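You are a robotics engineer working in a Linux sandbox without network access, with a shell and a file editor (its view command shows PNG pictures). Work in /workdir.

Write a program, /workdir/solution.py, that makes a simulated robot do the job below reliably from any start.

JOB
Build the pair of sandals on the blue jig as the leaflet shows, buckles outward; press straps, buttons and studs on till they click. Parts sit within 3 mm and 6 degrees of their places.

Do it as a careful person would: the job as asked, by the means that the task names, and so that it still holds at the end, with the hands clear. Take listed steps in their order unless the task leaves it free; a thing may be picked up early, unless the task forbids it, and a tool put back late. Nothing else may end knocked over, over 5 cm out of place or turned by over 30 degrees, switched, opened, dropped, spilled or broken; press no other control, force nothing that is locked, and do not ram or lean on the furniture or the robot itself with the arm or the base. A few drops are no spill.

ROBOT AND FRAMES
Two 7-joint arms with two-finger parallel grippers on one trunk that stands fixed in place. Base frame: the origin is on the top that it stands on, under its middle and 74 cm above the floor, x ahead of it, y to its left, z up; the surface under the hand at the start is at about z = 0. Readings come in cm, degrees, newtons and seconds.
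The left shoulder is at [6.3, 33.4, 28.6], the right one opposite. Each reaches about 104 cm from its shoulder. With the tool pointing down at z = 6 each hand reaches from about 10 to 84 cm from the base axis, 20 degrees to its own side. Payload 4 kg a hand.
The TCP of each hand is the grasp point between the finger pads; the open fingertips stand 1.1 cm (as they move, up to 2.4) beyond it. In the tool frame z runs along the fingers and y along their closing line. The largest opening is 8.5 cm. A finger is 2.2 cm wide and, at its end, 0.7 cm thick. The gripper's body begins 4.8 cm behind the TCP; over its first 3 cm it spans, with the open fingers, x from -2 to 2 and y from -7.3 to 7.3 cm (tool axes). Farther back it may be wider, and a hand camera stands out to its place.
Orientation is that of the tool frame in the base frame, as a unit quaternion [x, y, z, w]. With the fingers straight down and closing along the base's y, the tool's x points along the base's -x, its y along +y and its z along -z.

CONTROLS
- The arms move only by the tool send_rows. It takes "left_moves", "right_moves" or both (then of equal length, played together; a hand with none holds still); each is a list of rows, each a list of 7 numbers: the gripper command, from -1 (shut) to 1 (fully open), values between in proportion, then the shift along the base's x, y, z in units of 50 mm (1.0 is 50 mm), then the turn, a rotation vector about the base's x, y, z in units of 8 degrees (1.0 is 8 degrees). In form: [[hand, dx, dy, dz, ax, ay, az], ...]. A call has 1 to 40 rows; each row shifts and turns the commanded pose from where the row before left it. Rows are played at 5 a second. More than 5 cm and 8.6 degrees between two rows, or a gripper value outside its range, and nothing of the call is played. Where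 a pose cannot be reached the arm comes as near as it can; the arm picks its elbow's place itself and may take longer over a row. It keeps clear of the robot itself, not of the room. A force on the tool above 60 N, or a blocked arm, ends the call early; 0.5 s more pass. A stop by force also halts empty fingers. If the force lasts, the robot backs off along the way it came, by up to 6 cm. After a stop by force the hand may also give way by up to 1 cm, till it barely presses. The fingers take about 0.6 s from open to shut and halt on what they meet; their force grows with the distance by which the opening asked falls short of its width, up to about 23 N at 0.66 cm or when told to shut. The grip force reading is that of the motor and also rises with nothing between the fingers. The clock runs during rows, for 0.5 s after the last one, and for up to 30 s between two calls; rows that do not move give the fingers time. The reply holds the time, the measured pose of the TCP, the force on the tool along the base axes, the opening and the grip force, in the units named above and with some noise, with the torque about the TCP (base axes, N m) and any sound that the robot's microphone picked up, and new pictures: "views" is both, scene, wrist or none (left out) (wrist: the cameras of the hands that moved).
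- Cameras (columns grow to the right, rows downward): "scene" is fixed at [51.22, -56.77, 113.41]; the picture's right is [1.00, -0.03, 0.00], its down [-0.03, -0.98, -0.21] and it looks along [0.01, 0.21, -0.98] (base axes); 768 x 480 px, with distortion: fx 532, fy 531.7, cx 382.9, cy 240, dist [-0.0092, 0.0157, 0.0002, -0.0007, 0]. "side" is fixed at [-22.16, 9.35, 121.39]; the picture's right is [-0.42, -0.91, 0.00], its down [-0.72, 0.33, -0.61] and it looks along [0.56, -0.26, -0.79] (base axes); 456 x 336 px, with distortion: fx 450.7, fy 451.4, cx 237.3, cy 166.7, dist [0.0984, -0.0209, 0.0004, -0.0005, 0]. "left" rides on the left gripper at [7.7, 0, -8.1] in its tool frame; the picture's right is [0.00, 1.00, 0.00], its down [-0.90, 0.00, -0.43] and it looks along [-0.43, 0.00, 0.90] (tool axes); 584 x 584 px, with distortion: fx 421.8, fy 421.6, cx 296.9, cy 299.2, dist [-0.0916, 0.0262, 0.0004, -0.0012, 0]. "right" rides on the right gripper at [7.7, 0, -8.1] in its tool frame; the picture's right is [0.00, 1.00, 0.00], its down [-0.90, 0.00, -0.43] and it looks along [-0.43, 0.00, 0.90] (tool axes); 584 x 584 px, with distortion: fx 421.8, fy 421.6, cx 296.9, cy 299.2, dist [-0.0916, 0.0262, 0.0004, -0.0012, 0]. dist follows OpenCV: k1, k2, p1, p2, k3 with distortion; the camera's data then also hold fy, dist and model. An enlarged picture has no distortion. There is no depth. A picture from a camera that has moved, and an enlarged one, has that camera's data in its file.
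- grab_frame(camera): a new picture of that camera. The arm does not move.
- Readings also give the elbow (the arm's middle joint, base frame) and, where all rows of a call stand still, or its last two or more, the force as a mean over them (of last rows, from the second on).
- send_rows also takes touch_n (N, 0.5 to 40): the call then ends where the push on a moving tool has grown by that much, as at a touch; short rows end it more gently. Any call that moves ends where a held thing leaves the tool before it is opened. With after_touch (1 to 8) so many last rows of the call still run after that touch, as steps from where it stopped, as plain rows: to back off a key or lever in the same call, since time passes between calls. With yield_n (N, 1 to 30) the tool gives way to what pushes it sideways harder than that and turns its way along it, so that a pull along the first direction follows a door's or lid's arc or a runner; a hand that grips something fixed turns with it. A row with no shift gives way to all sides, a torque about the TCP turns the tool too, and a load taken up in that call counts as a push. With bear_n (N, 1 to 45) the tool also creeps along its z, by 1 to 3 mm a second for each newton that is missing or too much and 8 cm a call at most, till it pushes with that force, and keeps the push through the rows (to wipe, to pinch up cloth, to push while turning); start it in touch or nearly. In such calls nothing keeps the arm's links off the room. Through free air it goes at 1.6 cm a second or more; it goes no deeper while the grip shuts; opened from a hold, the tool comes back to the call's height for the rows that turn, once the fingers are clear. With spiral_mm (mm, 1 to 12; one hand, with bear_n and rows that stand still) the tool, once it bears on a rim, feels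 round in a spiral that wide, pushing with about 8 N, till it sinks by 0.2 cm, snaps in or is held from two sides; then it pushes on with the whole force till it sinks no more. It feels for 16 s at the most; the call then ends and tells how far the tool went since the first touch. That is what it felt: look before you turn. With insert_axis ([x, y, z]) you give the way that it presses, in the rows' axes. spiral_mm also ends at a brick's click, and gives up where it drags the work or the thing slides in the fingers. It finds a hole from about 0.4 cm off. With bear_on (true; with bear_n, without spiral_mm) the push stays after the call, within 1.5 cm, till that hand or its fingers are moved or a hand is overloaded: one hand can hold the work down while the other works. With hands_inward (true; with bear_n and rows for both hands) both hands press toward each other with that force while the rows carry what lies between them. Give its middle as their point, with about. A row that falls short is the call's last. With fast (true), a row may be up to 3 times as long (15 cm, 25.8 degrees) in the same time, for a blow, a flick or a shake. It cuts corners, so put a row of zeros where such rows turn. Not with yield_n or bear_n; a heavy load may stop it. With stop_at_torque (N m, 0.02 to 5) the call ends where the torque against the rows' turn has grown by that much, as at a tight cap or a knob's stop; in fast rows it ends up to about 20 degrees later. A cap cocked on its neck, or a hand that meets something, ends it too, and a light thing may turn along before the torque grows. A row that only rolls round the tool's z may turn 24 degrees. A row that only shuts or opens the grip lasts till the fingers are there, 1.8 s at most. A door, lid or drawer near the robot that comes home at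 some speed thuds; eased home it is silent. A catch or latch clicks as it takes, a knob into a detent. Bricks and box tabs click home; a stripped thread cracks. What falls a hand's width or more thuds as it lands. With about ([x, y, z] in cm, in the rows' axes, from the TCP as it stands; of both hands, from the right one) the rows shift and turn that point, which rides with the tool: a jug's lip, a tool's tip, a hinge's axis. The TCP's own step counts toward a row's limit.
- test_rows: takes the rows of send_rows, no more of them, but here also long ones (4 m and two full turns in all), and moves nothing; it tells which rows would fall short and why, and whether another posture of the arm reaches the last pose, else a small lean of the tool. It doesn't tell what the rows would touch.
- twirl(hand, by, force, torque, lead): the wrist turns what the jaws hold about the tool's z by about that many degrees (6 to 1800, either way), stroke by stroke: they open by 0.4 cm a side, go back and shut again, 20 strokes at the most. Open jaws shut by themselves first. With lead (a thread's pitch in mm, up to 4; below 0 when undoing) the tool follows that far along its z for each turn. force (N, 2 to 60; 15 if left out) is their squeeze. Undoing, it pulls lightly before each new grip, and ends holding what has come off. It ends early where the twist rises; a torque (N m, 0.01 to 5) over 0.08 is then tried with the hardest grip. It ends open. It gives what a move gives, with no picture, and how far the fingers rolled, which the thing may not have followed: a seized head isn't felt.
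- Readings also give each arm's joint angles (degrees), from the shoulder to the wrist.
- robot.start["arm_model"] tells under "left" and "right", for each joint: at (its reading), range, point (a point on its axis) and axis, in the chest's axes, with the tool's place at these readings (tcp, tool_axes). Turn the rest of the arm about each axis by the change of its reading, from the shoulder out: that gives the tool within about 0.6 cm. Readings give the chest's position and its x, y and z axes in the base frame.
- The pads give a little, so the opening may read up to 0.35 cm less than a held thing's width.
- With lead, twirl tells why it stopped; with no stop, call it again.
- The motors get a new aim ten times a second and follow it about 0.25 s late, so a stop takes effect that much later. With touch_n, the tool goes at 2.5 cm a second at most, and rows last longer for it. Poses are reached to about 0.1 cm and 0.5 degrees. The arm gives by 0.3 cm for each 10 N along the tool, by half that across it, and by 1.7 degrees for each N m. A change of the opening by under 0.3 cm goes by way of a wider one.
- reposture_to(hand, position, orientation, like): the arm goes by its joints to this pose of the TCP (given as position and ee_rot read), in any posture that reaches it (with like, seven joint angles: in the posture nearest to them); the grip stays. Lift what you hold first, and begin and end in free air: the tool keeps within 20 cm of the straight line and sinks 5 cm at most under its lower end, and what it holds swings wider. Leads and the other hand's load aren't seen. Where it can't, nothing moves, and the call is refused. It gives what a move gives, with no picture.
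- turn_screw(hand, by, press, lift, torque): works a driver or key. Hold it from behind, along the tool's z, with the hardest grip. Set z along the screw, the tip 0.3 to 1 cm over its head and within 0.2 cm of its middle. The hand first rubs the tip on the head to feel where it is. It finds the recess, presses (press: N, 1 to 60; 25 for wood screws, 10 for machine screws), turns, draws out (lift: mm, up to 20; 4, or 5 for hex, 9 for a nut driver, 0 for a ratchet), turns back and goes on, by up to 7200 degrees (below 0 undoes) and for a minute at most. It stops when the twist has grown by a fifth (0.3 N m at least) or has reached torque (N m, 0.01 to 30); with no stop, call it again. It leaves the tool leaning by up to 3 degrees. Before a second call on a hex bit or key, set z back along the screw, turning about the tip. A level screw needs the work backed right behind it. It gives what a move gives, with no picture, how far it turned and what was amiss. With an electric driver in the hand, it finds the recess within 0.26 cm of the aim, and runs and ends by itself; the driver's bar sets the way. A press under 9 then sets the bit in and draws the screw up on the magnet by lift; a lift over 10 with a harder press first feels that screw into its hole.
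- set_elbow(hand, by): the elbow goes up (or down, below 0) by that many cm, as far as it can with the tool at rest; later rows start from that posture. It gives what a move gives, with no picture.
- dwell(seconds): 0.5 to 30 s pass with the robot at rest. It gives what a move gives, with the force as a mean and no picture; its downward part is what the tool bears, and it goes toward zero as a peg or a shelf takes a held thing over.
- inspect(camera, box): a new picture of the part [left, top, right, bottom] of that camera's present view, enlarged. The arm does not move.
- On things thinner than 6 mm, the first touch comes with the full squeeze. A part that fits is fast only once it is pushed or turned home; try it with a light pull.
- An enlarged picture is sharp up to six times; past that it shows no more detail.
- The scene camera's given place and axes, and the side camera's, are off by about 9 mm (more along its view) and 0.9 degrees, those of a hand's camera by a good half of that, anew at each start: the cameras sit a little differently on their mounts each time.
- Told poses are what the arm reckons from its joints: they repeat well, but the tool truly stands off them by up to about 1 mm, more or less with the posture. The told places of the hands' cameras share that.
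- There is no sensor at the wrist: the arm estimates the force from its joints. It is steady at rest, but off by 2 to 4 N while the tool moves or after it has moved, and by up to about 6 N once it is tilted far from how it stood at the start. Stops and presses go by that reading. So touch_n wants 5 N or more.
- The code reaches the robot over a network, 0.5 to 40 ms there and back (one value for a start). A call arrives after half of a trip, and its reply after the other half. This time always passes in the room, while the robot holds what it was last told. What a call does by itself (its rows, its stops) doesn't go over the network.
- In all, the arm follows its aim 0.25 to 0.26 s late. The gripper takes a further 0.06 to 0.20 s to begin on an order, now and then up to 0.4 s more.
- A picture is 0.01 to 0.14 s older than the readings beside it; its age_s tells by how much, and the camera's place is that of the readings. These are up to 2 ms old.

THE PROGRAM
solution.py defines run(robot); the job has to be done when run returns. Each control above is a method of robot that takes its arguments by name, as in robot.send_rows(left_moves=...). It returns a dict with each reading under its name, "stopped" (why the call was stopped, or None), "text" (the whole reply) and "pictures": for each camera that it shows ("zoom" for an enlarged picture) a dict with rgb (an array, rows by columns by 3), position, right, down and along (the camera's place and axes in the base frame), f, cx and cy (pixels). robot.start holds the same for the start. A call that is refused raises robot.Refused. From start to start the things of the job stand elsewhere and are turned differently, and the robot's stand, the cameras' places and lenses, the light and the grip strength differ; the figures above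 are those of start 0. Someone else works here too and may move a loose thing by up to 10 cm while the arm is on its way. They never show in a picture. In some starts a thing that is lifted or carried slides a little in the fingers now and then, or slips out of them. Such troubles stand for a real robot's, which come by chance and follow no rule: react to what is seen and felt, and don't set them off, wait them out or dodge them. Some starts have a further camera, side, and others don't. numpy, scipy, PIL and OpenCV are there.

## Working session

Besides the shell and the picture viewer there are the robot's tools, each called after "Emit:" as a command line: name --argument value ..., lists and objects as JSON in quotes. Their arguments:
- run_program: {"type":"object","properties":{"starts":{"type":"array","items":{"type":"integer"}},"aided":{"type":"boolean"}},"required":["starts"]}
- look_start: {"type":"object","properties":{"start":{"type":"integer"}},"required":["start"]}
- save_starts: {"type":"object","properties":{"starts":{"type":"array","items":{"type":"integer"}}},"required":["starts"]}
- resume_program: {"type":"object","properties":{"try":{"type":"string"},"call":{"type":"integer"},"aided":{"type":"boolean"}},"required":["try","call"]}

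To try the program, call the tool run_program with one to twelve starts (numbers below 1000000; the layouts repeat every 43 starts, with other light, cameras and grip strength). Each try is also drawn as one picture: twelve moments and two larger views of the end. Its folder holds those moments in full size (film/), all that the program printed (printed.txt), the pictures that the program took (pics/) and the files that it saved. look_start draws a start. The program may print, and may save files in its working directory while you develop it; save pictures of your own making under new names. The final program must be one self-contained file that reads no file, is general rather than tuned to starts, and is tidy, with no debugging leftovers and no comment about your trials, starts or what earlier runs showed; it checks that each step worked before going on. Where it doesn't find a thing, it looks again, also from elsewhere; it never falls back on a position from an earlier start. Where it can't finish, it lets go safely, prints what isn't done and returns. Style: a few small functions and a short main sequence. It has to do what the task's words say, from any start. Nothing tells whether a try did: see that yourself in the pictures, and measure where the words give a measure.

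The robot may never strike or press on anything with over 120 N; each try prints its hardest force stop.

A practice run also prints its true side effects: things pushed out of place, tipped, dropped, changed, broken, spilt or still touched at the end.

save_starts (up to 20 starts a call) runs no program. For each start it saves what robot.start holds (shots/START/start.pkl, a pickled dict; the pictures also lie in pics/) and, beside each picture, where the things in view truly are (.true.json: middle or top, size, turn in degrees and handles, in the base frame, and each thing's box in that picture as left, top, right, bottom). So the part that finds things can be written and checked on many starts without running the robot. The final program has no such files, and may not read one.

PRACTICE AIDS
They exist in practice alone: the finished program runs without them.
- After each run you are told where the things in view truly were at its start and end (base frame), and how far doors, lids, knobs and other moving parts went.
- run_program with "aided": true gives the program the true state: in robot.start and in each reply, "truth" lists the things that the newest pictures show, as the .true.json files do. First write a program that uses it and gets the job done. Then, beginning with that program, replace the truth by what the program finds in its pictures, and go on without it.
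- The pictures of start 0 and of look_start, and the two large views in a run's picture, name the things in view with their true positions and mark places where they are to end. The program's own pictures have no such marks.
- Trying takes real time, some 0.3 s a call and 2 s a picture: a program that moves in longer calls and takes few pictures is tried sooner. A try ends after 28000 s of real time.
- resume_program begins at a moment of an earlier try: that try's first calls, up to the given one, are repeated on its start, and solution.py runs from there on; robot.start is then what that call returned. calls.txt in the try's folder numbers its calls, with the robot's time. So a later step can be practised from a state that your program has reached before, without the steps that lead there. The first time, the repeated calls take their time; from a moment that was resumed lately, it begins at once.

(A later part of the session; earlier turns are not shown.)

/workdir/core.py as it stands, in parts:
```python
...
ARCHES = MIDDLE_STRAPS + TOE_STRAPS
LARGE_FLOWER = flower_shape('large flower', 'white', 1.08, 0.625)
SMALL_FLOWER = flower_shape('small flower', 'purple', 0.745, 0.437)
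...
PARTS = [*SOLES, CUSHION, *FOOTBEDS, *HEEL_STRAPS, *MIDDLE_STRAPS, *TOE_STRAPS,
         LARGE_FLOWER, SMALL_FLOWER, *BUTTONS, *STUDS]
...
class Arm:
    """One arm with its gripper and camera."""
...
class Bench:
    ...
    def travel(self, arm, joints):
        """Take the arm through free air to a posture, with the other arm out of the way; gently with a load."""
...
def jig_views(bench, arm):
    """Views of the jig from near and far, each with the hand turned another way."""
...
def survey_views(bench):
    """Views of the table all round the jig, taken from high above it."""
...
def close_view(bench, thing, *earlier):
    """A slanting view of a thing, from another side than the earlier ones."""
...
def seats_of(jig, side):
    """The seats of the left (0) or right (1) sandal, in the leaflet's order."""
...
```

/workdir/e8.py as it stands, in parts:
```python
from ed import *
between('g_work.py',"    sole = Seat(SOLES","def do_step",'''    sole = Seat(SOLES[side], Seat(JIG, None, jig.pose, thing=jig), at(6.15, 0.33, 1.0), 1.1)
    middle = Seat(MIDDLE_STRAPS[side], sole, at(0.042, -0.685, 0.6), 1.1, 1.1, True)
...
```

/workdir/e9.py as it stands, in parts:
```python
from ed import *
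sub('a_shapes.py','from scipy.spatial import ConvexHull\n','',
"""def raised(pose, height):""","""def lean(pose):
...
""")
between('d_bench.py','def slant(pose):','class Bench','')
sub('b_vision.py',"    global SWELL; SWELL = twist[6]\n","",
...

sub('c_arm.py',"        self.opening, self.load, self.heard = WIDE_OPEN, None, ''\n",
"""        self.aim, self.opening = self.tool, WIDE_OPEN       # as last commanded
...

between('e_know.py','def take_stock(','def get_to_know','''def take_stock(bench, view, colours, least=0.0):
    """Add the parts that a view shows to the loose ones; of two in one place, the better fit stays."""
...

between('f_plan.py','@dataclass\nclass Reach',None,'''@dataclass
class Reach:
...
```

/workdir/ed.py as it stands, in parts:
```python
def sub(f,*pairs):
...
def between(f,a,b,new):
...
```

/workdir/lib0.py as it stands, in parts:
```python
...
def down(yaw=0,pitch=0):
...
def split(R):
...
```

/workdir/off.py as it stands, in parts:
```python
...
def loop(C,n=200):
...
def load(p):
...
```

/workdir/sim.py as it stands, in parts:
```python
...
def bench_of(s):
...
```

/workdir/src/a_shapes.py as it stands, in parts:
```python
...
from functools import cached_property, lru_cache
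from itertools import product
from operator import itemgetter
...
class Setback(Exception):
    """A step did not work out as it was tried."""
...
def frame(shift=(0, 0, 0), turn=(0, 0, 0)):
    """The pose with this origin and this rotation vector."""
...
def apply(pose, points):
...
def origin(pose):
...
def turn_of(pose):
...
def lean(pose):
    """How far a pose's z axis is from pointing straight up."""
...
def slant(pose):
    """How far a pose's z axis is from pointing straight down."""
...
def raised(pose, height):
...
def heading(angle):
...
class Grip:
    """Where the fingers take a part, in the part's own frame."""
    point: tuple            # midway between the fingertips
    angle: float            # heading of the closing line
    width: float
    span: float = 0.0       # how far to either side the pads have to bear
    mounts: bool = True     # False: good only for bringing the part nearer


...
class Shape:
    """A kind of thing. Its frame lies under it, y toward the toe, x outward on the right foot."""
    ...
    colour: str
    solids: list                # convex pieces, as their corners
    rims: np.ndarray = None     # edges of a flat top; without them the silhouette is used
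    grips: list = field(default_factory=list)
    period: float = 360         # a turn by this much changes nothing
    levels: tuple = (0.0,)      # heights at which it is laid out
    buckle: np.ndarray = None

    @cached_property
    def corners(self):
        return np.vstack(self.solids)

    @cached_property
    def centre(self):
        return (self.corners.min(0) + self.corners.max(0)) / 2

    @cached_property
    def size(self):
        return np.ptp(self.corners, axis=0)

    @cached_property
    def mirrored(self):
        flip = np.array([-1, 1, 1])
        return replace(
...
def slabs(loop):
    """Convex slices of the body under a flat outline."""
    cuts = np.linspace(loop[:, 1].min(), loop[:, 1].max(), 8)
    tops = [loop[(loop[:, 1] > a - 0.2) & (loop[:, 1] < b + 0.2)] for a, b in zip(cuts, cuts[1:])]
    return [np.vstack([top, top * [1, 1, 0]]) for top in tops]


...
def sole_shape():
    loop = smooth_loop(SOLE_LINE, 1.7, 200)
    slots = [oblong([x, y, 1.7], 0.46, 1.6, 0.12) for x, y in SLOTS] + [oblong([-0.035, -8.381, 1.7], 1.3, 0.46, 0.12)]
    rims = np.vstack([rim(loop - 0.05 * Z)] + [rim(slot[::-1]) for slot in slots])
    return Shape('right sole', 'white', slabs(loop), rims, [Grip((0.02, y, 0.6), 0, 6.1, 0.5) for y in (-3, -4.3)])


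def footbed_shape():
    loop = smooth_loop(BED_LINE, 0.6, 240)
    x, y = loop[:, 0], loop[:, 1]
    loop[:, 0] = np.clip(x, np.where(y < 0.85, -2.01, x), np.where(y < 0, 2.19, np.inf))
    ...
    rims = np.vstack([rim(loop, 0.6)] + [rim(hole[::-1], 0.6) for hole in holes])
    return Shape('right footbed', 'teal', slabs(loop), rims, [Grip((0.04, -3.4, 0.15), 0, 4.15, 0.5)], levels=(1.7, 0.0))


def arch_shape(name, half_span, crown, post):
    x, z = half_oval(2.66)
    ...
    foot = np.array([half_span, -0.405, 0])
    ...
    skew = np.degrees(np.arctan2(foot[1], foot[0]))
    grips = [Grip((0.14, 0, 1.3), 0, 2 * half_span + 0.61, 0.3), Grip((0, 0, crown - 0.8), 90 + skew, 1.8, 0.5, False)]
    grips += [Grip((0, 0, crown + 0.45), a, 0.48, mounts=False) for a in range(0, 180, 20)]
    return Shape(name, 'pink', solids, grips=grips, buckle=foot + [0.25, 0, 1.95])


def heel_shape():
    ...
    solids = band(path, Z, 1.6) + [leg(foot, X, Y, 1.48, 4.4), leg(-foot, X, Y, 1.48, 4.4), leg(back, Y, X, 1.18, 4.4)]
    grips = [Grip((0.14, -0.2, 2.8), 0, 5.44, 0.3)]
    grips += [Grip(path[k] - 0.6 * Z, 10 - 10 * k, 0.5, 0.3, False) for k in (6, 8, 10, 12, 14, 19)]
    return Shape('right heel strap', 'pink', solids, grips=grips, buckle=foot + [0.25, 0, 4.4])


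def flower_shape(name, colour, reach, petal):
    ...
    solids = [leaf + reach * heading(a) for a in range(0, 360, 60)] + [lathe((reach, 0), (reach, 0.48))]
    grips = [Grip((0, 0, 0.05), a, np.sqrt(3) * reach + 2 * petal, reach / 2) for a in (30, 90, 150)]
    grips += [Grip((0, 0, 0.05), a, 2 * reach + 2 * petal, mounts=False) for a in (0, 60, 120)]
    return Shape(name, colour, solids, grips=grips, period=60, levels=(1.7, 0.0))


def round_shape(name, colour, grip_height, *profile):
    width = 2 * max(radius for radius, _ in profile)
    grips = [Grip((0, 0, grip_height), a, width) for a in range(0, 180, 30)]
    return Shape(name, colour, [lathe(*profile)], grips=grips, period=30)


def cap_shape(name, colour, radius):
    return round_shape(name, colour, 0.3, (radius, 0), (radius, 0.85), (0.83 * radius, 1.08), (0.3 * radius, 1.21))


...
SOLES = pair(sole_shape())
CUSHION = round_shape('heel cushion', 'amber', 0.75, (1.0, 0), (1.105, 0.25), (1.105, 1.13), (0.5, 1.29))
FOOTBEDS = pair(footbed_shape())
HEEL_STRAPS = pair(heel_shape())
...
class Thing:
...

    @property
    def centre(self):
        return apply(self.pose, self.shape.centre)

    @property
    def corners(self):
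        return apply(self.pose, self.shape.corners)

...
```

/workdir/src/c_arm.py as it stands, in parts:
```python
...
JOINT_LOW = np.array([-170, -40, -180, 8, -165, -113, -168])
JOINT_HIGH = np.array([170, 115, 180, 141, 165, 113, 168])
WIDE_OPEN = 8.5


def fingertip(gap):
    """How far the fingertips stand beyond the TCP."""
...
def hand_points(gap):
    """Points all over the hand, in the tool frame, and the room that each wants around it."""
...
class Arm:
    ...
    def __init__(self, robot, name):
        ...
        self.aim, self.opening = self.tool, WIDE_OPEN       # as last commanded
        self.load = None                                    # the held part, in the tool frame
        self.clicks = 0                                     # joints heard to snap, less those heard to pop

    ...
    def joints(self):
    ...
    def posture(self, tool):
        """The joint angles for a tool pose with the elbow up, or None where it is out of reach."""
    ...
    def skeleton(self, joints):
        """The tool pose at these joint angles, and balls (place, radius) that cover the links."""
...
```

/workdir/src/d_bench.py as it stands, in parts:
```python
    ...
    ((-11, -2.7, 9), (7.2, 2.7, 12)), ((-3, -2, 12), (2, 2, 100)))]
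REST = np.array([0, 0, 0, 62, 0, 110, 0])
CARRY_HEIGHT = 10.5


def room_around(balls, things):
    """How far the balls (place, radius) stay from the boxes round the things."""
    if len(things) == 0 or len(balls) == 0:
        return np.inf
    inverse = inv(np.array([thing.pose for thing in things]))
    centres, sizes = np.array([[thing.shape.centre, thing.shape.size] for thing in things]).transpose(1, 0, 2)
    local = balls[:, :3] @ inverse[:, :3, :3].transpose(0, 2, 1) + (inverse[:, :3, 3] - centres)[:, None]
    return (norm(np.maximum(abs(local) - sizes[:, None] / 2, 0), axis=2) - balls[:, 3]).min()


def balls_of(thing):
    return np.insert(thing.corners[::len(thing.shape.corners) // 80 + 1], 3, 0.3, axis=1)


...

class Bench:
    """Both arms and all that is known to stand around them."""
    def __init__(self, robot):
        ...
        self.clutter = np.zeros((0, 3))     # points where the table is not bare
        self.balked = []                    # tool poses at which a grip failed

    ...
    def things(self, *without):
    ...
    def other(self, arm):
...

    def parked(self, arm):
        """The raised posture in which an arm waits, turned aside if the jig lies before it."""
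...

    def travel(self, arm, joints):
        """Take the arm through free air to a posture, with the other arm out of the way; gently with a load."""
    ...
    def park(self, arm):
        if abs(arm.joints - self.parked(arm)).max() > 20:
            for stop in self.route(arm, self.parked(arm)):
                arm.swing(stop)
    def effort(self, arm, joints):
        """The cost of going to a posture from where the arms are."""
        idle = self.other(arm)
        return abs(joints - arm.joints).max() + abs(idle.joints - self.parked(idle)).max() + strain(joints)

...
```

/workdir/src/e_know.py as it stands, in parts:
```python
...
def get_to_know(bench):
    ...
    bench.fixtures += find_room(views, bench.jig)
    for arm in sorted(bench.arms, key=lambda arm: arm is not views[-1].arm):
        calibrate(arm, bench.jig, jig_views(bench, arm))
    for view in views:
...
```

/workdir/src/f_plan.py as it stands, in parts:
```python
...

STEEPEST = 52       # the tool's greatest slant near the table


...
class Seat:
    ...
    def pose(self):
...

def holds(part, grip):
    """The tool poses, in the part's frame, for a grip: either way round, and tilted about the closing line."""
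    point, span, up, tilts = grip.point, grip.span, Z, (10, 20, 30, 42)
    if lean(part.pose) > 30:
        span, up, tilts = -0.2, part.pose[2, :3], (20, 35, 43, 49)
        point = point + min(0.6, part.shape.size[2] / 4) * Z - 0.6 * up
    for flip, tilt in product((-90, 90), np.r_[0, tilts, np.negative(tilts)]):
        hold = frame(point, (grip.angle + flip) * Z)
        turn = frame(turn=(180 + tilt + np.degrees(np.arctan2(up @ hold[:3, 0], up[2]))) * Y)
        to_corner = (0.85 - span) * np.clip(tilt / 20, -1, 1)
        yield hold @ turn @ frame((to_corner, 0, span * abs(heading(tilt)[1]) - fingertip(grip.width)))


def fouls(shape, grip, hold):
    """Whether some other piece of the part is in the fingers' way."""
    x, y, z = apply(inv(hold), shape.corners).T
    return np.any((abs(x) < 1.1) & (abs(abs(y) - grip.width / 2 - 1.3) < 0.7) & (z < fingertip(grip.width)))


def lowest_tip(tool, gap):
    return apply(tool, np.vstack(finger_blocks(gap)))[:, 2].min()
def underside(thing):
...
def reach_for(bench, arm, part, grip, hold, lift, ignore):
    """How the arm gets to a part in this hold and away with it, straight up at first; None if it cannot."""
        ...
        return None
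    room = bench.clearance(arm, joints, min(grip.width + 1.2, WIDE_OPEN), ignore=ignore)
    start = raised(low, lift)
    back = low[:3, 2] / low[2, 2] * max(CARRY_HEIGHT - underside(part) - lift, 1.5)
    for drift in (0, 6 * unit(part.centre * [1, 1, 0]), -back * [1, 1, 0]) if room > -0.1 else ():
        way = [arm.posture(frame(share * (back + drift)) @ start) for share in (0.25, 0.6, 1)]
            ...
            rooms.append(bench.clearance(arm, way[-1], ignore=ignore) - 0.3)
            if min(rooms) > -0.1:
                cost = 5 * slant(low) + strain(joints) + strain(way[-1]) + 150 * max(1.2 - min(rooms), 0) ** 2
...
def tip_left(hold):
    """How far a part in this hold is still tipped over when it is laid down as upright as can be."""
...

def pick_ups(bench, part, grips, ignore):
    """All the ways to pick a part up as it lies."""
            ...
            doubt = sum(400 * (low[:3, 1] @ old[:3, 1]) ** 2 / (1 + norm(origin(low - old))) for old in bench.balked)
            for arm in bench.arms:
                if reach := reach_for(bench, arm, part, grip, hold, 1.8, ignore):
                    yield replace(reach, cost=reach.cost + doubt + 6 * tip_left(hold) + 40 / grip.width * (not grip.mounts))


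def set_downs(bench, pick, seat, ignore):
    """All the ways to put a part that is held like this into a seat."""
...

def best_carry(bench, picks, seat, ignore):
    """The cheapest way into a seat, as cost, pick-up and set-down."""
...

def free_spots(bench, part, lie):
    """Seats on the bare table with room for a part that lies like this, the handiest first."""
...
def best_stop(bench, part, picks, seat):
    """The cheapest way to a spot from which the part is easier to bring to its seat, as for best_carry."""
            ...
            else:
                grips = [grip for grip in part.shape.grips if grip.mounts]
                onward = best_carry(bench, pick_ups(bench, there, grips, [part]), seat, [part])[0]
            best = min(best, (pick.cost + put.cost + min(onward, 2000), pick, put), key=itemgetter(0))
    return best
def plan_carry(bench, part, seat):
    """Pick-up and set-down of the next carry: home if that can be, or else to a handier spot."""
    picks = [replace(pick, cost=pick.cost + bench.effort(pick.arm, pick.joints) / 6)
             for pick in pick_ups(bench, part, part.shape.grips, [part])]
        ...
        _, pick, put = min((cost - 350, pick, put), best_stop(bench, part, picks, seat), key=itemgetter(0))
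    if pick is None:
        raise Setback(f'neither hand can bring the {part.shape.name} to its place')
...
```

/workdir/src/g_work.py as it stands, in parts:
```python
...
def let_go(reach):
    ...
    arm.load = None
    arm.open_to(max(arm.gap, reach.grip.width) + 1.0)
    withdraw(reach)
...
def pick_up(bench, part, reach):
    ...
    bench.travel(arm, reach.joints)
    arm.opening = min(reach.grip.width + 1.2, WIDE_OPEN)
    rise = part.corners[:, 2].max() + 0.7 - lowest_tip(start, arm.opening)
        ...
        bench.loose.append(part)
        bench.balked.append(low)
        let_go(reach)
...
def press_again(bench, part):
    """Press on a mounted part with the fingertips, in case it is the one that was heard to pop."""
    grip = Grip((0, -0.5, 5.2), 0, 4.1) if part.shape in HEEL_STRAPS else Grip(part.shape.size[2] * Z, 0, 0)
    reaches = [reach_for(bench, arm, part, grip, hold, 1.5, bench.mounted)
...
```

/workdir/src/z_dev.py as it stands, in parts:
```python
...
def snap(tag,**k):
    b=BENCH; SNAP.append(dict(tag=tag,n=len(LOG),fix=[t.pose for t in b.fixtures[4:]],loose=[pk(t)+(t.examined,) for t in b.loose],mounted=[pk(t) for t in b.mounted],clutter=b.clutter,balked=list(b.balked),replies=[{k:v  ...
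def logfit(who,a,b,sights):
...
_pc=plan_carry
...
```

View /workdir/v/m.png

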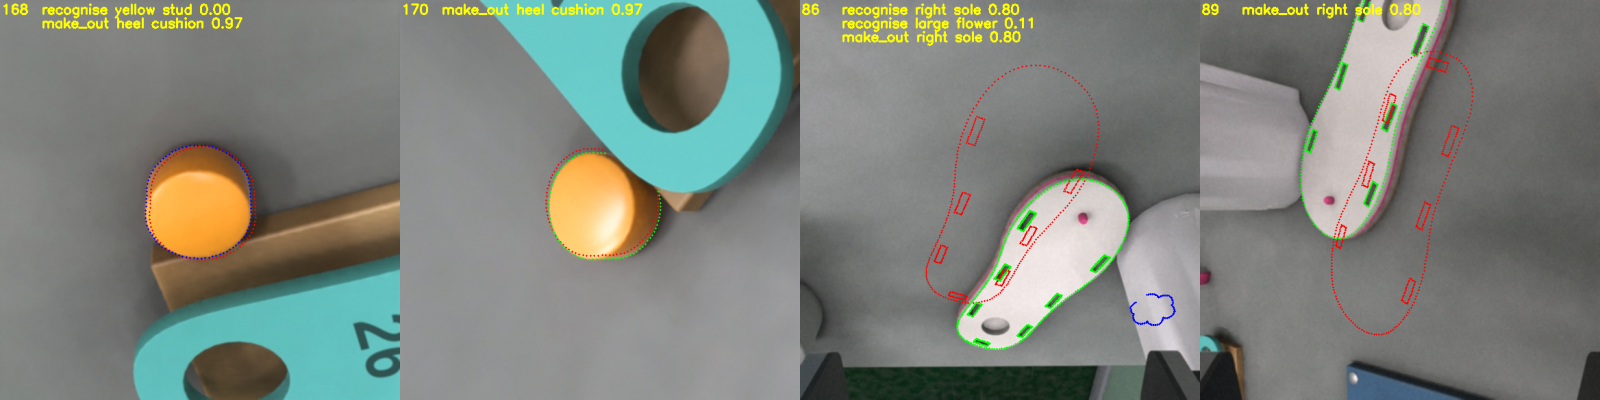

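```bash
cd /workdir && cp -r src src_015 && cat > e10.py <<'EOF'
from ed import *
sub('a_shapes.py',
'''    point: tuple            # midway between the fingertips
    angle: float            # heading of the closing line
    width: float
    span: float = 0.0       # how far to either side the pads have to bear
    mounts: bool = True     # False: good only for bringing the part nearer
''','''    point: tuple            # midway between the spots that the pads bear on
    angle: float            # heading of the closing line
    width: float
    depth: float            # how far below the point the fingertips reach
    span: float = 0.0       # over what length the pads have to bear
    risk: float = 0.0       # a cost for grips that are second choice
    mounts: bool = True     # False: good only for bringing the part nearer
''',
'''    @cached_property
    def mirrored''','''    @cached_property
    def boxes(self):
        """Low and high corners of boxes that cover the thing and the space under it as it is laid out."""
        pieces = [self.corners] if self.rims is None else self.solids
        return np.array([[piece.min(0) - self.levels[0] * Z, piece.max(0)] for piece in pieces])

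    @cached_property
    def mirrored''',
'''cuts = np.linspace(loop[:, 1].min(), loop[:, 1].max(), 8)''','''cuts = loop[:, 1].max() * np.sin(np.radians(range(-90, 91, 20)))''',
'''    return Shape('right sole', 'white', slabs(loop), rims, [Grip((0.02, y, 0.6), 0, 6.1, 0.5) for y in (-3, -4.3)])
''','''    grips = [Grip((0.02, y, 1.15), 0, 6.1, 0.55) for y in (-3, -4.3)]
    grips.append(Grip((0, 3.95, 1.15), -7, 7.8, 0.55, risk=150, mounts=False))
    grips += [replace(grip, point=grip.point + 0.3 * Z, depth=0.25, risk=grip.risk + 120) for grip in grips]
    return Shape('right sole', 'white', slabs(loop), rims, grips)
''',
'''    return Shape('right footbed', 'teal', slabs(loop), rims, [Grip((0.04, -3.4, 0.15), 0, 4.15, 0.5)], levels=(1.7, 0.0))
''','''    grips = [Grip((0.04, -3.4, 0.45), 0, 4.15, 0.3), Grip((0.07, 3.75, 0.45), -9, 5.9, 0.3, risk=100, mounts=False)]
    return Shape('right footbed', 'teal', slabs(loop), rims, grips, levels=(1.7, 0.0))
''',
'''    grips = [Grip((0.14, 0, 1.3), 0, 2 * half_span + 0.61, 0.3), Grip((0, 0, crown - 0.8), 90 + skew, 1.8, 0.5, False)]
    grips += [Grip((0, 0, crown + 0.45), a, 0.48, mounts=False) for a in range(0, 180, 20)]
''','''    grips = [Grip((0.14, 0, 1.95), 0, 2 * half_span + 0.61, 0.65),
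             Grip((0, 0, crown - 0.1), 90 + skew, 1.8, 0.7, risk=20, mounts=False)]
    grips += [Grip((0, 0, crown + 0.7), a, 0.48, 0.25, risk=150, mounts=False) for a in range(0, 180, 20)]
''',
'''    grips = [Grip((0.14, -0.2, 2.8), 0, 5.44, 0.3)]
    grips += [Grip(path[k] - 0.6 * Z, 10 - 10 * k, 0.5, 0.3, False) for k in (6, 8, 10, 12, 14, 19)]
''','''    grips = [Grip((0.14, -0.2, 4.4), 0, 5.44, 1.6)]
    grips += [Grip(path[k], 10 - 10 * k, 0.5, 0.6, risk=100, mounts=False) for k in (6, 8, 10, 12, 14, 16, 19)]
''',
'''    grips = [Grip((0, 0, 0.05), a, np.sqrt(3) * reach + 2 * petal, reach / 2) for a in (30, 90, 150)]
    grips += [Grip((0, 0, 0.05), a, 2 * reach + 2 * petal, mounts=False) for a in (0, 60, 120)]
''','''    grips = [Grip(0.2 * Z, a, np.sqrt(3) * reach + 2 * petal, 0.15, reach + 0.3) for a in (30, 90, 150)]
    grips += [Grip(0.2 * Z, a, 2 * reach + 2 * petal, 0.15, risk=120) for a in (0, 60, 120)]
''',
'''    grips = [Grip((0, 0, grip_height), a, width) for a in range(0, 180, 30)]''','''    grips = [Grip(grip_height * Z, a, width, 0.25) for a in range(0, 180, 15)]''',
'''round_shape(name, colour, 0.3, (radius, 0)''','''round_shape(name, colour, 0.55, (radius, 0)''',
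"""'amber', 0.75, (1.0, 0)""","""'amber', 1.0, (1.0, 0)""")
sub('c_arm.py','JOINT_HIGH = np.array([170, 115, 180, 141,','JOINT_HIGH = np.array([170, 115, 180, 142,',
'''        self.load = None                                    # the held''','''        self.berth = -12 * side                             # the first joint's angle while it waits
        self.load = None                                    # the held''')
between('d_bench.py','def room_around','def balls_of','''def room_around(balls, things):
    """How far the balls (place, radius) stay from the boxes round the things; below 0 where they cut in."""
    room = np.inf
    for thing in things if len(balls) else ():
        local = thing.pose[:3, :3].T @ (balls[:, :3] - origin(thing.pose)).T
        low, high = thing.shape.boxes.transpose(1, 2, 0)[..., None]
        beyond = np.maximum(low - local[:, None], local[:, None] - high)
        gaps = norm(np.maximum(beyond, 0), axis=0) + np.minimum(beyond.max(0), 0)
        room = min(room, (gaps - balls[:, 3]).min())
    return room


''')
sub('d_bench.py','CARRY_HEIGHT = 10.5\n','CARRY_HEIGHT = 10.5\nTIGHTEST = -0.35        # the least room that will do; the balls\' radii hold a margin\n',
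"self.balked = []                    # tool poses at which a grip failed","self.balked = []                    # pick-ups that failed")
between('d_bench.py','    def parked','    def travel','''    def choose_berth(self, arm):
        """Let an arm wait turned aside if the jig lies before it, as far as the walls allow."""
        before_it = abs(self.jig.centre[1] - arm.shoulder[1]) < 18
        for outward in range(50 if before_it else -12, -60, -10):
            arm.berth = outward * np.sign(arm.shoulder[1])
            if room_around(arm.skeleton(arm.parked)[1][16:], self.fixtures) > 6:
                break

    def clearance(self, arm, joints, gap=WIDE_OPEN, load=None, ignore=()):
        """The least room that the arm, with a load in its tool frame, has to spare in a posture."""
        tool, links = arm.skeleton(joints)
        hand = hand_points(round(gap, 1))
        hand = np.c_[apply(tool, hand[:, :3]), hand[:, 3]]
        if load:
            hand = np.vstack([hand, balls_of(Thing(load.shape, tool @ load.pose))])
        balls = np.vstack([hand, links[12:]])
        near = [t for t in self.things(*ignore) if norm(origin(t.pose - tool)) < 18 + t.shape.size.max() * 0.7]
        idle = self.other(arm).skeleton(self.other(arm).parked)[1]
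        return min(room_around(balls, self.fixtures), room_around(balls[balls[:, 2] < 12] + [0, 0, 0.3, 0], near),
                   (cdist(balls[:, :3], idle[:, :3]) - idle[:, 3] - balls[:, 3:]).min(),
                   cdist(hand[:, :3], links[:12, :3]).min() - 5.5, balls[balls[:, 3] > 0.5, 2].min() - 0.8)

    def route(self, arm, goal):
        """Postures that lead to the goal past the things in the way."""
        def room_at(joints):
            return self.clearance(arm, joints, arm.gap, arm.load)

        enough = 0.9 * min(1.5, room_at(arm.joints), room_at(goal)) - 0.1
        best_room, best = min(enough, 0) - 0.2, None
        for stops in detours(arm.joints, goal):
            way = [np.linspace(a, b, int(abs(b - a).max() / 12) + 5) for a, b in zip([arm.joints] + stops, stops)]
            rooms = list(takewhile(lambda room: room > best_room, map(room_at, DICE.permutation(np.vstack(way)))))
            if len(rooms) == sum(map(len, way)):
                best_room, best = min(rooms), stops
            if best_room > enough:
                break
        if best is None:
            raise Setback(f'the {arm.name} arm has no free way')
        return best

''')
sub('d_bench.py','class Bench:','''def detours(start, goal):
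    """Lists of postures from start to goal: direct, with the arm drawn up more and more, and then at random."""
    def drawn(joints, share, scatter=0):
        toward = (REST - joints) * [0, 1, 1, 1, 1, 1, 0] + DICE.normal(size=7) * scatter * [2, 1, 0, 1, 2, 1, 3]
        return np.clip(joints + share * toward, JOINT_LOW, JOINT_HIGH)

    yield [goal]
    for share in 0.2, 0.5, 1:
        yield [drawn((start + goal) / 2, share), goal]
        yield [drawn(start, share), drawn(goal, share), goal]
    for first, second in DICE.uniform(0.1, 1, (80, 2)):
        yield [drawn(start, first, 20), drawn(goal, second, 20), goal]
        yield [drawn(start, first / 2, 30), drawn(start, 1), drawn(goal, 1), drawn(goal, second / 2, 30), goal]


class Bench:''','''REST = np.array([0, 0, 0, 62, 0, 110, 0])
''','''DICE = np.random.default_rng(0)
''',
'''        if abs(arm.joints - self.parked(arm)).max() > 20:
            for stop in self.route(arm, self.parked(arm)):''','''        if abs(arm.joints - arm.parked).max() > 8:
            for stop in self.route(arm, arm.parked):''','abs(idle.joints - self.parked(idle))','abs(idle.joints - idle.parked)')
sub('c_arm.py','WIDE_OPEN = 8.5\n','REST = np.array([0, 0, 0, 62, 0, 110, 0])\nWIDE_OPEN = 8.5\n',
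'''    @property
    def empty''','''    @property
    def parked(self):
        """The raised posture in which the arm waits."""
        return np.r_[self.berth, REST[1:6], np.clip(self.joints[6], -150, 150)]

    @property
    def empty''')
sub('e_know.py','''    for arm in sorted(bench.arms, key=lambda arm: arm is not views[-1].arm):
''','''    for arm in bench.arms:
        bench.choose_berth(arm)
    for arm in sorted(bench.arms, key=lambda arm: arm is not views[-1].arm):
''')
sub('f_plan.py',"STEEPEST = 52       # the tool's greatest slant near the table\n","""STEEPEST = 60       # the tool's greatest slant near the table
PLAY = 0.9          # how much wider than a part the fingers open
""")
between('f_plan.py','def holds','def fouls','''def holds(part, grip):
    """The tool poses, in the part's frame, for a grip: either way round, and tilted about the closing line.

    A tilted finger bears with its lower corner, and one that is all but upright with one side of its pad.
    """
    up, depth = (part.pose[2, :3], 0.6) if lean(part.pose) > 30 else (Z, grip.depth)
    for flip, tilt in product((-90, 90), (0, 1, -1, 10, -10, 20, -20, 30, -30, 40, -40, 49, -49, 58, -58)):
        cos, sin, _ = heading(abs(tilt))
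        sunk = depth + min(sin, 0.14)
        behind = sunk * sin / cos
        chord = min(behind + sunk * cos / max(sin, 0.01), 2.2 / cos)
        from_corner = grip.span / 2 + 0.5 if abs(tilt) == 1 else chord / 2 - behind
        hold, side = frame(grip.point, (grip.angle + flip) * Z), np.copysign(1, tilt)
        hold = hold @ frame(turn=np.degrees(np.arctan2(up @ hold[:3, 0], up[2])) * Y)
        if chord >= grip.span:
            corner = frame((side * from_corner, 0, -sunk), (180 + tilt) * Y)
            yield hold @ corner @ frame((1.1 * side, 0, -fingertip(grip.width)))


''')
sub('f_plan.py','min(grip.width + 1.2, WIDE_OPEN)','min(grip.width + PLAY, WIDE_OPEN)','if room > -0.1 else','if room > TIGHTEST else','if min(rooms) > -0.1:','if min(rooms) > TIGHTEST:')
between('f_plan.py','def pick_ups','def set_downs','''def doubt(bench, reach):
    """A cost for being like pick-ups that failed at this place."""
    return sum((300 * (reach.low[:3, 1] @ old.low[:3, 1]) ** 2 * (reach.grip.width == old.grip.width)
                + 300 * (reach.arm is old.arm and abs(reach.joints - old.joints).max() < 40))
               for old in bench.balked if norm(origin(reach.low - old.low)) < 3)


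def pick_ups(bench, part, grips, ignore):
    """All the ways to pick a part up as it lies, the most upright first."""
    on_rest = len(part.shape.levels) > 1 and abs(underside(part) - part.shape.levels[0]) < 0.3
    floor = max(underside(part) - 0.7 * on_rest, 0)
    choices = [(grip, hold) for grip in grips for hold in holds(part, grip)]
    for grip, hold in sorted(choices, key=lambda choice: slant(part.pose @ choice[1])):
        lack = max(floor + 0.1 - lowest_tip(part.pose @ hold, grip.width), 0)
        hold = inv(part.pose) @ raised(part.pose @ hold, lack)
        if lack > (0.25 if lean(part.pose) < 1 else 0.8) or fouls(part.shape, grip, hold):
            continue
        for arm in bench.arms:
            if reach := reach_for(bench, arm, part, grip, hold, 1.8, ignore):
                yield replace(reach, cost=reach.cost + grip.risk + doubt(bench, reach) + 6 * tip_left(hold)
                              + 40 * (0.5 < slant(hold) < 2) + bench.effort(arm, reach.joints) / 6)


''')
between('f_plan.py','def best_carry','def free_spots','''def best_carry(bench, part, seat, ignore):
    """The cheapest way for an upright part into a seat, as cost, pick-up and set-down."""
    best = np.inf, None, None
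    for pick in pick_ups(bench, part, [grip for grip in part.shape.grips if grip.mounts], ignore):
        if 10 * slant(pick.low) + 30 > best[0]:
            break
        if pick.cost + 5 * slant(pick.low) + 25 < best[0]:
            for put in set_downs(bench, pick, seat, ignore):
                best = min(best, (pick.cost + put.cost, pick, put), key=itemgetter(0))
    return best


''')
sub('f_plan.py','''                grips = [grip for grip in part.shape.grips if grip.mounts]
                onward = best_carry(bench, pick_ups(bench, there, grips, [part]), seat, [part])[0]
''','''                onward = best_carry(bench, there, seat, [part])[0]
''')
between('f_plan.py','    picks = [replace(pick','    if pick is None','''    cost, pick, put = best_carry(bench, part, seat, [part]) if lean(part.pose) < 1 else (np.inf, None, None)
    if cost > 700:
        picks = pick_ups(bench, part, part.shape.grips, [part])
        _, pick, put = min((cost - 350, pick, put), best_stop(bench, part, picks, seat), key=itemgetter(0))
''')
sub('g_work.py','reach.grip.width) + 1.0)','reach.grip.width) + PLAY)','reach.grip.width + 1.2, WIDE','reach.grip.width + PLAY, WIDE',
'bench.balked.append(low)','bench.balked.append(reach)',
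'Grip((0, -0.5, 5.2), 0, 4.1) if part.shape in HEEL_STRAPS else Grip(part.shape.size[2] * Z, 0, 0)','Grip((0, -0.5, 5.2), 0, 4.1, 0) if part.shape in HEEL_STRAPS else Grip(part.shape.size[2] * Z, 0, 0, 0)')
EOF
python3 e10.py && sed -i 's/^from itertools import product/from itertools import product, takewhile/' src/a_shapes.py && sed -i 's/balked=list(b.balked)/balked=[]/' src/z_dev.py && sh build.sh && python3 -c "
from sim import *
p=Thing(CUSHION,np.eye(4)); g=CUSHION.grips[0]
for h in list(holds(p,g))[:11]:
    f=apply(h,[[x,0,fingertip(g.width)] for x in (-1.1,1.1)]); print(round(slant(h)),f[:,1:].ravel(),h[:3,2])
for s in range(30):
    b=bench_of(s); I=inv(b.jig.pose); print(s,origin(I)[:2].round(),round(turn_of(I)[2]),end=' | ')
"
```

```text
0 [-1.1   0.75  1.1   0.75] [ 0. -0. -1.]
1 [-0.5   0.73  1.7   0.77] [-0.    0.02 -1.  ]
1 [-1.7   0.77  0.5   0.73] [ 0.   -0.02 -1.  ]
10 [-1.05  0.61  1.12  0.99] [-0.    0.17 -0.98]
10 [-1.12  0.99  1.05  0.61] [ 0.   -0.17 -0.98]
20 [-0.46  0.61  1.6   1.36] [-0.    0.34 -0.94]
20 [-1.6   1.36  0.46  0.61] [ 0.   -0.34 -0.94]
30 [-0.23  0.61  1.68  1.71] [-0.    0.5  -0.87]
30 [-1.68  1.71  0.23  0.61] [ 0.   -0.5  -0.87]
40 [-0.07  0.61  1.62  2.02] [-0.    0.64 -0.77]
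40 [-1.62  2.02  0.07  0.61] [ 0.   -0.64 -0.77]
0 [-59. -19.] 45 | 1 [-59. -18.] 45 | 2 [-57. -18.] 45 | 3 [-34. -34.] 88 | 4 [-44. -15.] 45 | 5 [-42. -18.] 45 | 6 [-14. -33.] 90 | 7 [-44. -18.] 44 | 8 [-48. -19.] 45 | 9 [-39. -22.] 90 | 10 [-48. -19.] 45 | 11 [ -1. -33.] 92 | 12 [-49. -19.] 45 | 13 [-46. -19.] 45 | 14 [ -2. -34.] 90 | 15 [-48. -31.] 93 | 16 [ -2. -34.] 92 | 17 [-48. -18.] 45 | 18 [ -3. -32.] 90 | 19 [-48. -19.] 45 | 20 [ -3. -33.] 90 | 21 [-36. -34.] 90 | 22 [-10. -34.] 90 | 23 [-32. -28.] 90 | 24 [-49. -19.] 45 | 25 [-32. -34.] 90 | 26 [ -2. -37.] 90 | 27 [-20. -34.] 90 | 28 [ -9. -29.] 88 | 29 [-33. -29.] 90 | 
```

```bash
cd /workdir && cat > mc.py <<'EOF'
from sim import *
from types import SimpleNamespace as NS
import cProfile
B={s:bench_of(s) for s in range(30)}
sh=np.array([[6,33],[6,-33]])
STR=[*HEEL_STRAPS,*ARCHES]
def setq(a,q):
    T=a.skeleton(q)[0]; a.reply=dict(a.reply); a.reply.update({a.name+'_joint angles':q*a.signs,a.name+'_position':origin(T),a.name+'_ee_rot':Rotation.from_matrix(T[:3,:3]).as_quat()}); a.aim=T
Arm.swing=lambda a,q,h=1: setq(a,q)
Arm.slide=lambda a,*g,**k: True
Arm.picture=lambda a,p,w: NS(arm=a,tool=a.tool,pose=a.tool@a.mount)
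def free(b,t,gap=1.0):
    P=balls_of(t); P[:,2]=.5
    return (room_around(P,b.things(t))>gap and room_around(P,b.fixtures[:1])>1.5 and room_around(P,b.fixtures[4:])>3 and cdist(P[:,:2],sh).min()>6.5 and 9<cdist([t.centre[:2]],sh).min()<89
       and apply(inv(b.jig.pose),t.centre)[1]>-30)
def make(k):
    rng=np.random.default_rng(k); b=bench_of(k%30)
    st=[t for t in b.loose if t.shape in STR]
    if k>=30:
      for t,i in zip(st,rng.permutation(6)):
        c=t.centre*[1,1,0]; t.shape=STR[i]; t.pose=frame(c,rng.uniform(0,360)*Z)@frame(-t.shape.centre*[1,1,0])
    for shp in PARTS:
        for _ in range((2 if shp in(CUSHION,LARGE_FLOWER,SMALL_FLOWER) else 1)-sum(t.shape is shp for t in b.loose)):
            while True:
                t=Thing(shp,b.jig.pose@frame((rng.uniform(5,39),rng.uniform(-28,24),0),rng.uniform(0,360)*Z),1)
                if free(b,t,2): b.loose.append(t); break
    for t in b.loose:
        if t.shape.period<=60: t.pose=t.pose@frame(turn=rng.uniform(0,60)*Z)
    if k>=60:
      for t in rng.choice(b.loose,6,replace=False):
        old=t.pose
        for _ in range(50):
            t.pose=frame(rng.uniform(3,10)*heading(rng.uniform(0,360))-old[2,3]*Z)@old@frame(turn=rng.uniform(-15,15)*Z)
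            if free(b,t,.7): break
        else: t.pose=old
    return b
def play(k,stop=None):
    b=make(k); out=[]; t0=time.process_time()
    try:
        fx=b.fixtures; b.fixtures=fx[:4]; survey_views(b); b.fixtures=fx
        for a in b.arms: b.choose_berth(a)
        for a in b.arms: jig_views(b,a)
    except Setback as e: out.append('KNOW '+str(e)); b.fixtures=fx
    for seats in zip(seats_of(b.jig,0),seats_of(b.jig,1)):
        for seat in seats:
            part=min([t for t in b.loose if t.shape is seat.shape],key=lambda t:norm(t.centre-origin(seat.pose))); nm=part.shape.name; t1=time.process_time(); ev=[]; put=None
            if nm==stop: return b,part,seat
            for hop in range(4):
                try:
                    v=close_view(b,part); close_view(b,part,v)
                    pick,put=S._pc(b,part,seat); a=pick.arm
                    try: b.travel(a,pick.joints)
                    except Setback: b.balked.append(pick); raise
                    a.reply[a.name+'_finger_gap']=pick.grip.width; a.load=Thing(part.shape,inv(pick.hold)); b.loose.remove(part)
                    try: b.travel(a,put.joints)
                    finally: a.load=None; b.loose.append(part); a.reply[a.name+'_finger_gap']=8.5
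                    if put.seat is not seat or pick.cost+put.cost>650: ev.append('%s%s t%d c%d+%d'%('' if put.seat is seat else 'R:',a.name[0],slant(pick.low)+.5,pick.cost,put.cost))
                    if put.seat is seat: break
                    part.pose=put.seat.pose
                except Setback as e:
                    ev.append(str(e)[:26])
                    if 'neither' in str(e) or 'look' in str(e): ev.append('FAIL %s'%part.centre[:2].round()); break
            else: ev.append('FAIL')
            if time.process_time()-t1>12: ev.append('%ds'%(time.process_time()-t1))
            if ev and (VERB or len(ev)>1): out.append(''.join(w[:3] for w in nm.split())+' '+','.join(ev))
            b.loose.remove(part); seat.thing=Thing(seat.shape,seat.pose); b.mounted.append(seat.thing)
    if out: print(k,'%ds'%(time.process_time()-t0),'; '.join(out),flush=True)
VERB=len(sys.argv)>3
if __name__=='__main__':
  for k in range(int(sys.argv[1]),int(sys.argv[2])): play(k)
EOF
(timeout 560 python3 mc.py 0 15 v > a.txt 2>&1 & timeout 560 python3 mc.py 15 30 v > b.txt 2>&1; wait); cat a.txt b.txt | cut -c1-330
```

```text
0 14s rigmidstr R:r t40 c235+212
2 13s rigtoestr R:r t49 c283+257
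6 22s righeestr there is no place to look ,FAIL [  7. -46.]; rigmidstr R:r t30 c244+165
7 15s lefmidstr l t40 c279+397; rigtoestr R:r t30 c490+164
9 67s lefmidstr R:l t10 c300+52; rigmidstr R:r t0 c8+5,37s
10 15s rigtoestr R:r t20 c257+110
11 32s leftoestr R:r t20 c151+105,17s
14 18s rigmidstr R:l t10 c105+66; rigtoestr R:r t58 c473+301
15 18s rigtoestr R:r t20 c283+114
21 23s rigmidstr R:r t10 c88+56; leftoestr R:r t0 c48+3
23 34s KNOW there is no place to look from; rigmidstr R:r t0 c7+12
24 16s lefheestr R:r t0 c166+5; rigtoestr R:r t40 c356+213
25 21s righeestr R:r t30 c200+172
27 26s rigsol R:r t10 c83+64; grebut the right arm has no free ,the right arm has no free ,r t10 c761+88
28 39s rigtoestr the right arm has no free ,the right arm has no free ,the right arm has no free ,the right arm has no free ,FAIL,12s; grebut neither hand can bring the,FAIL [  8. -44.]
29 32s KNOW there is no place to look from; rigmidstr R:r t10 c59+59; rigtoestr R:r t10 c102+53; yelbut the right arm has no free 
```

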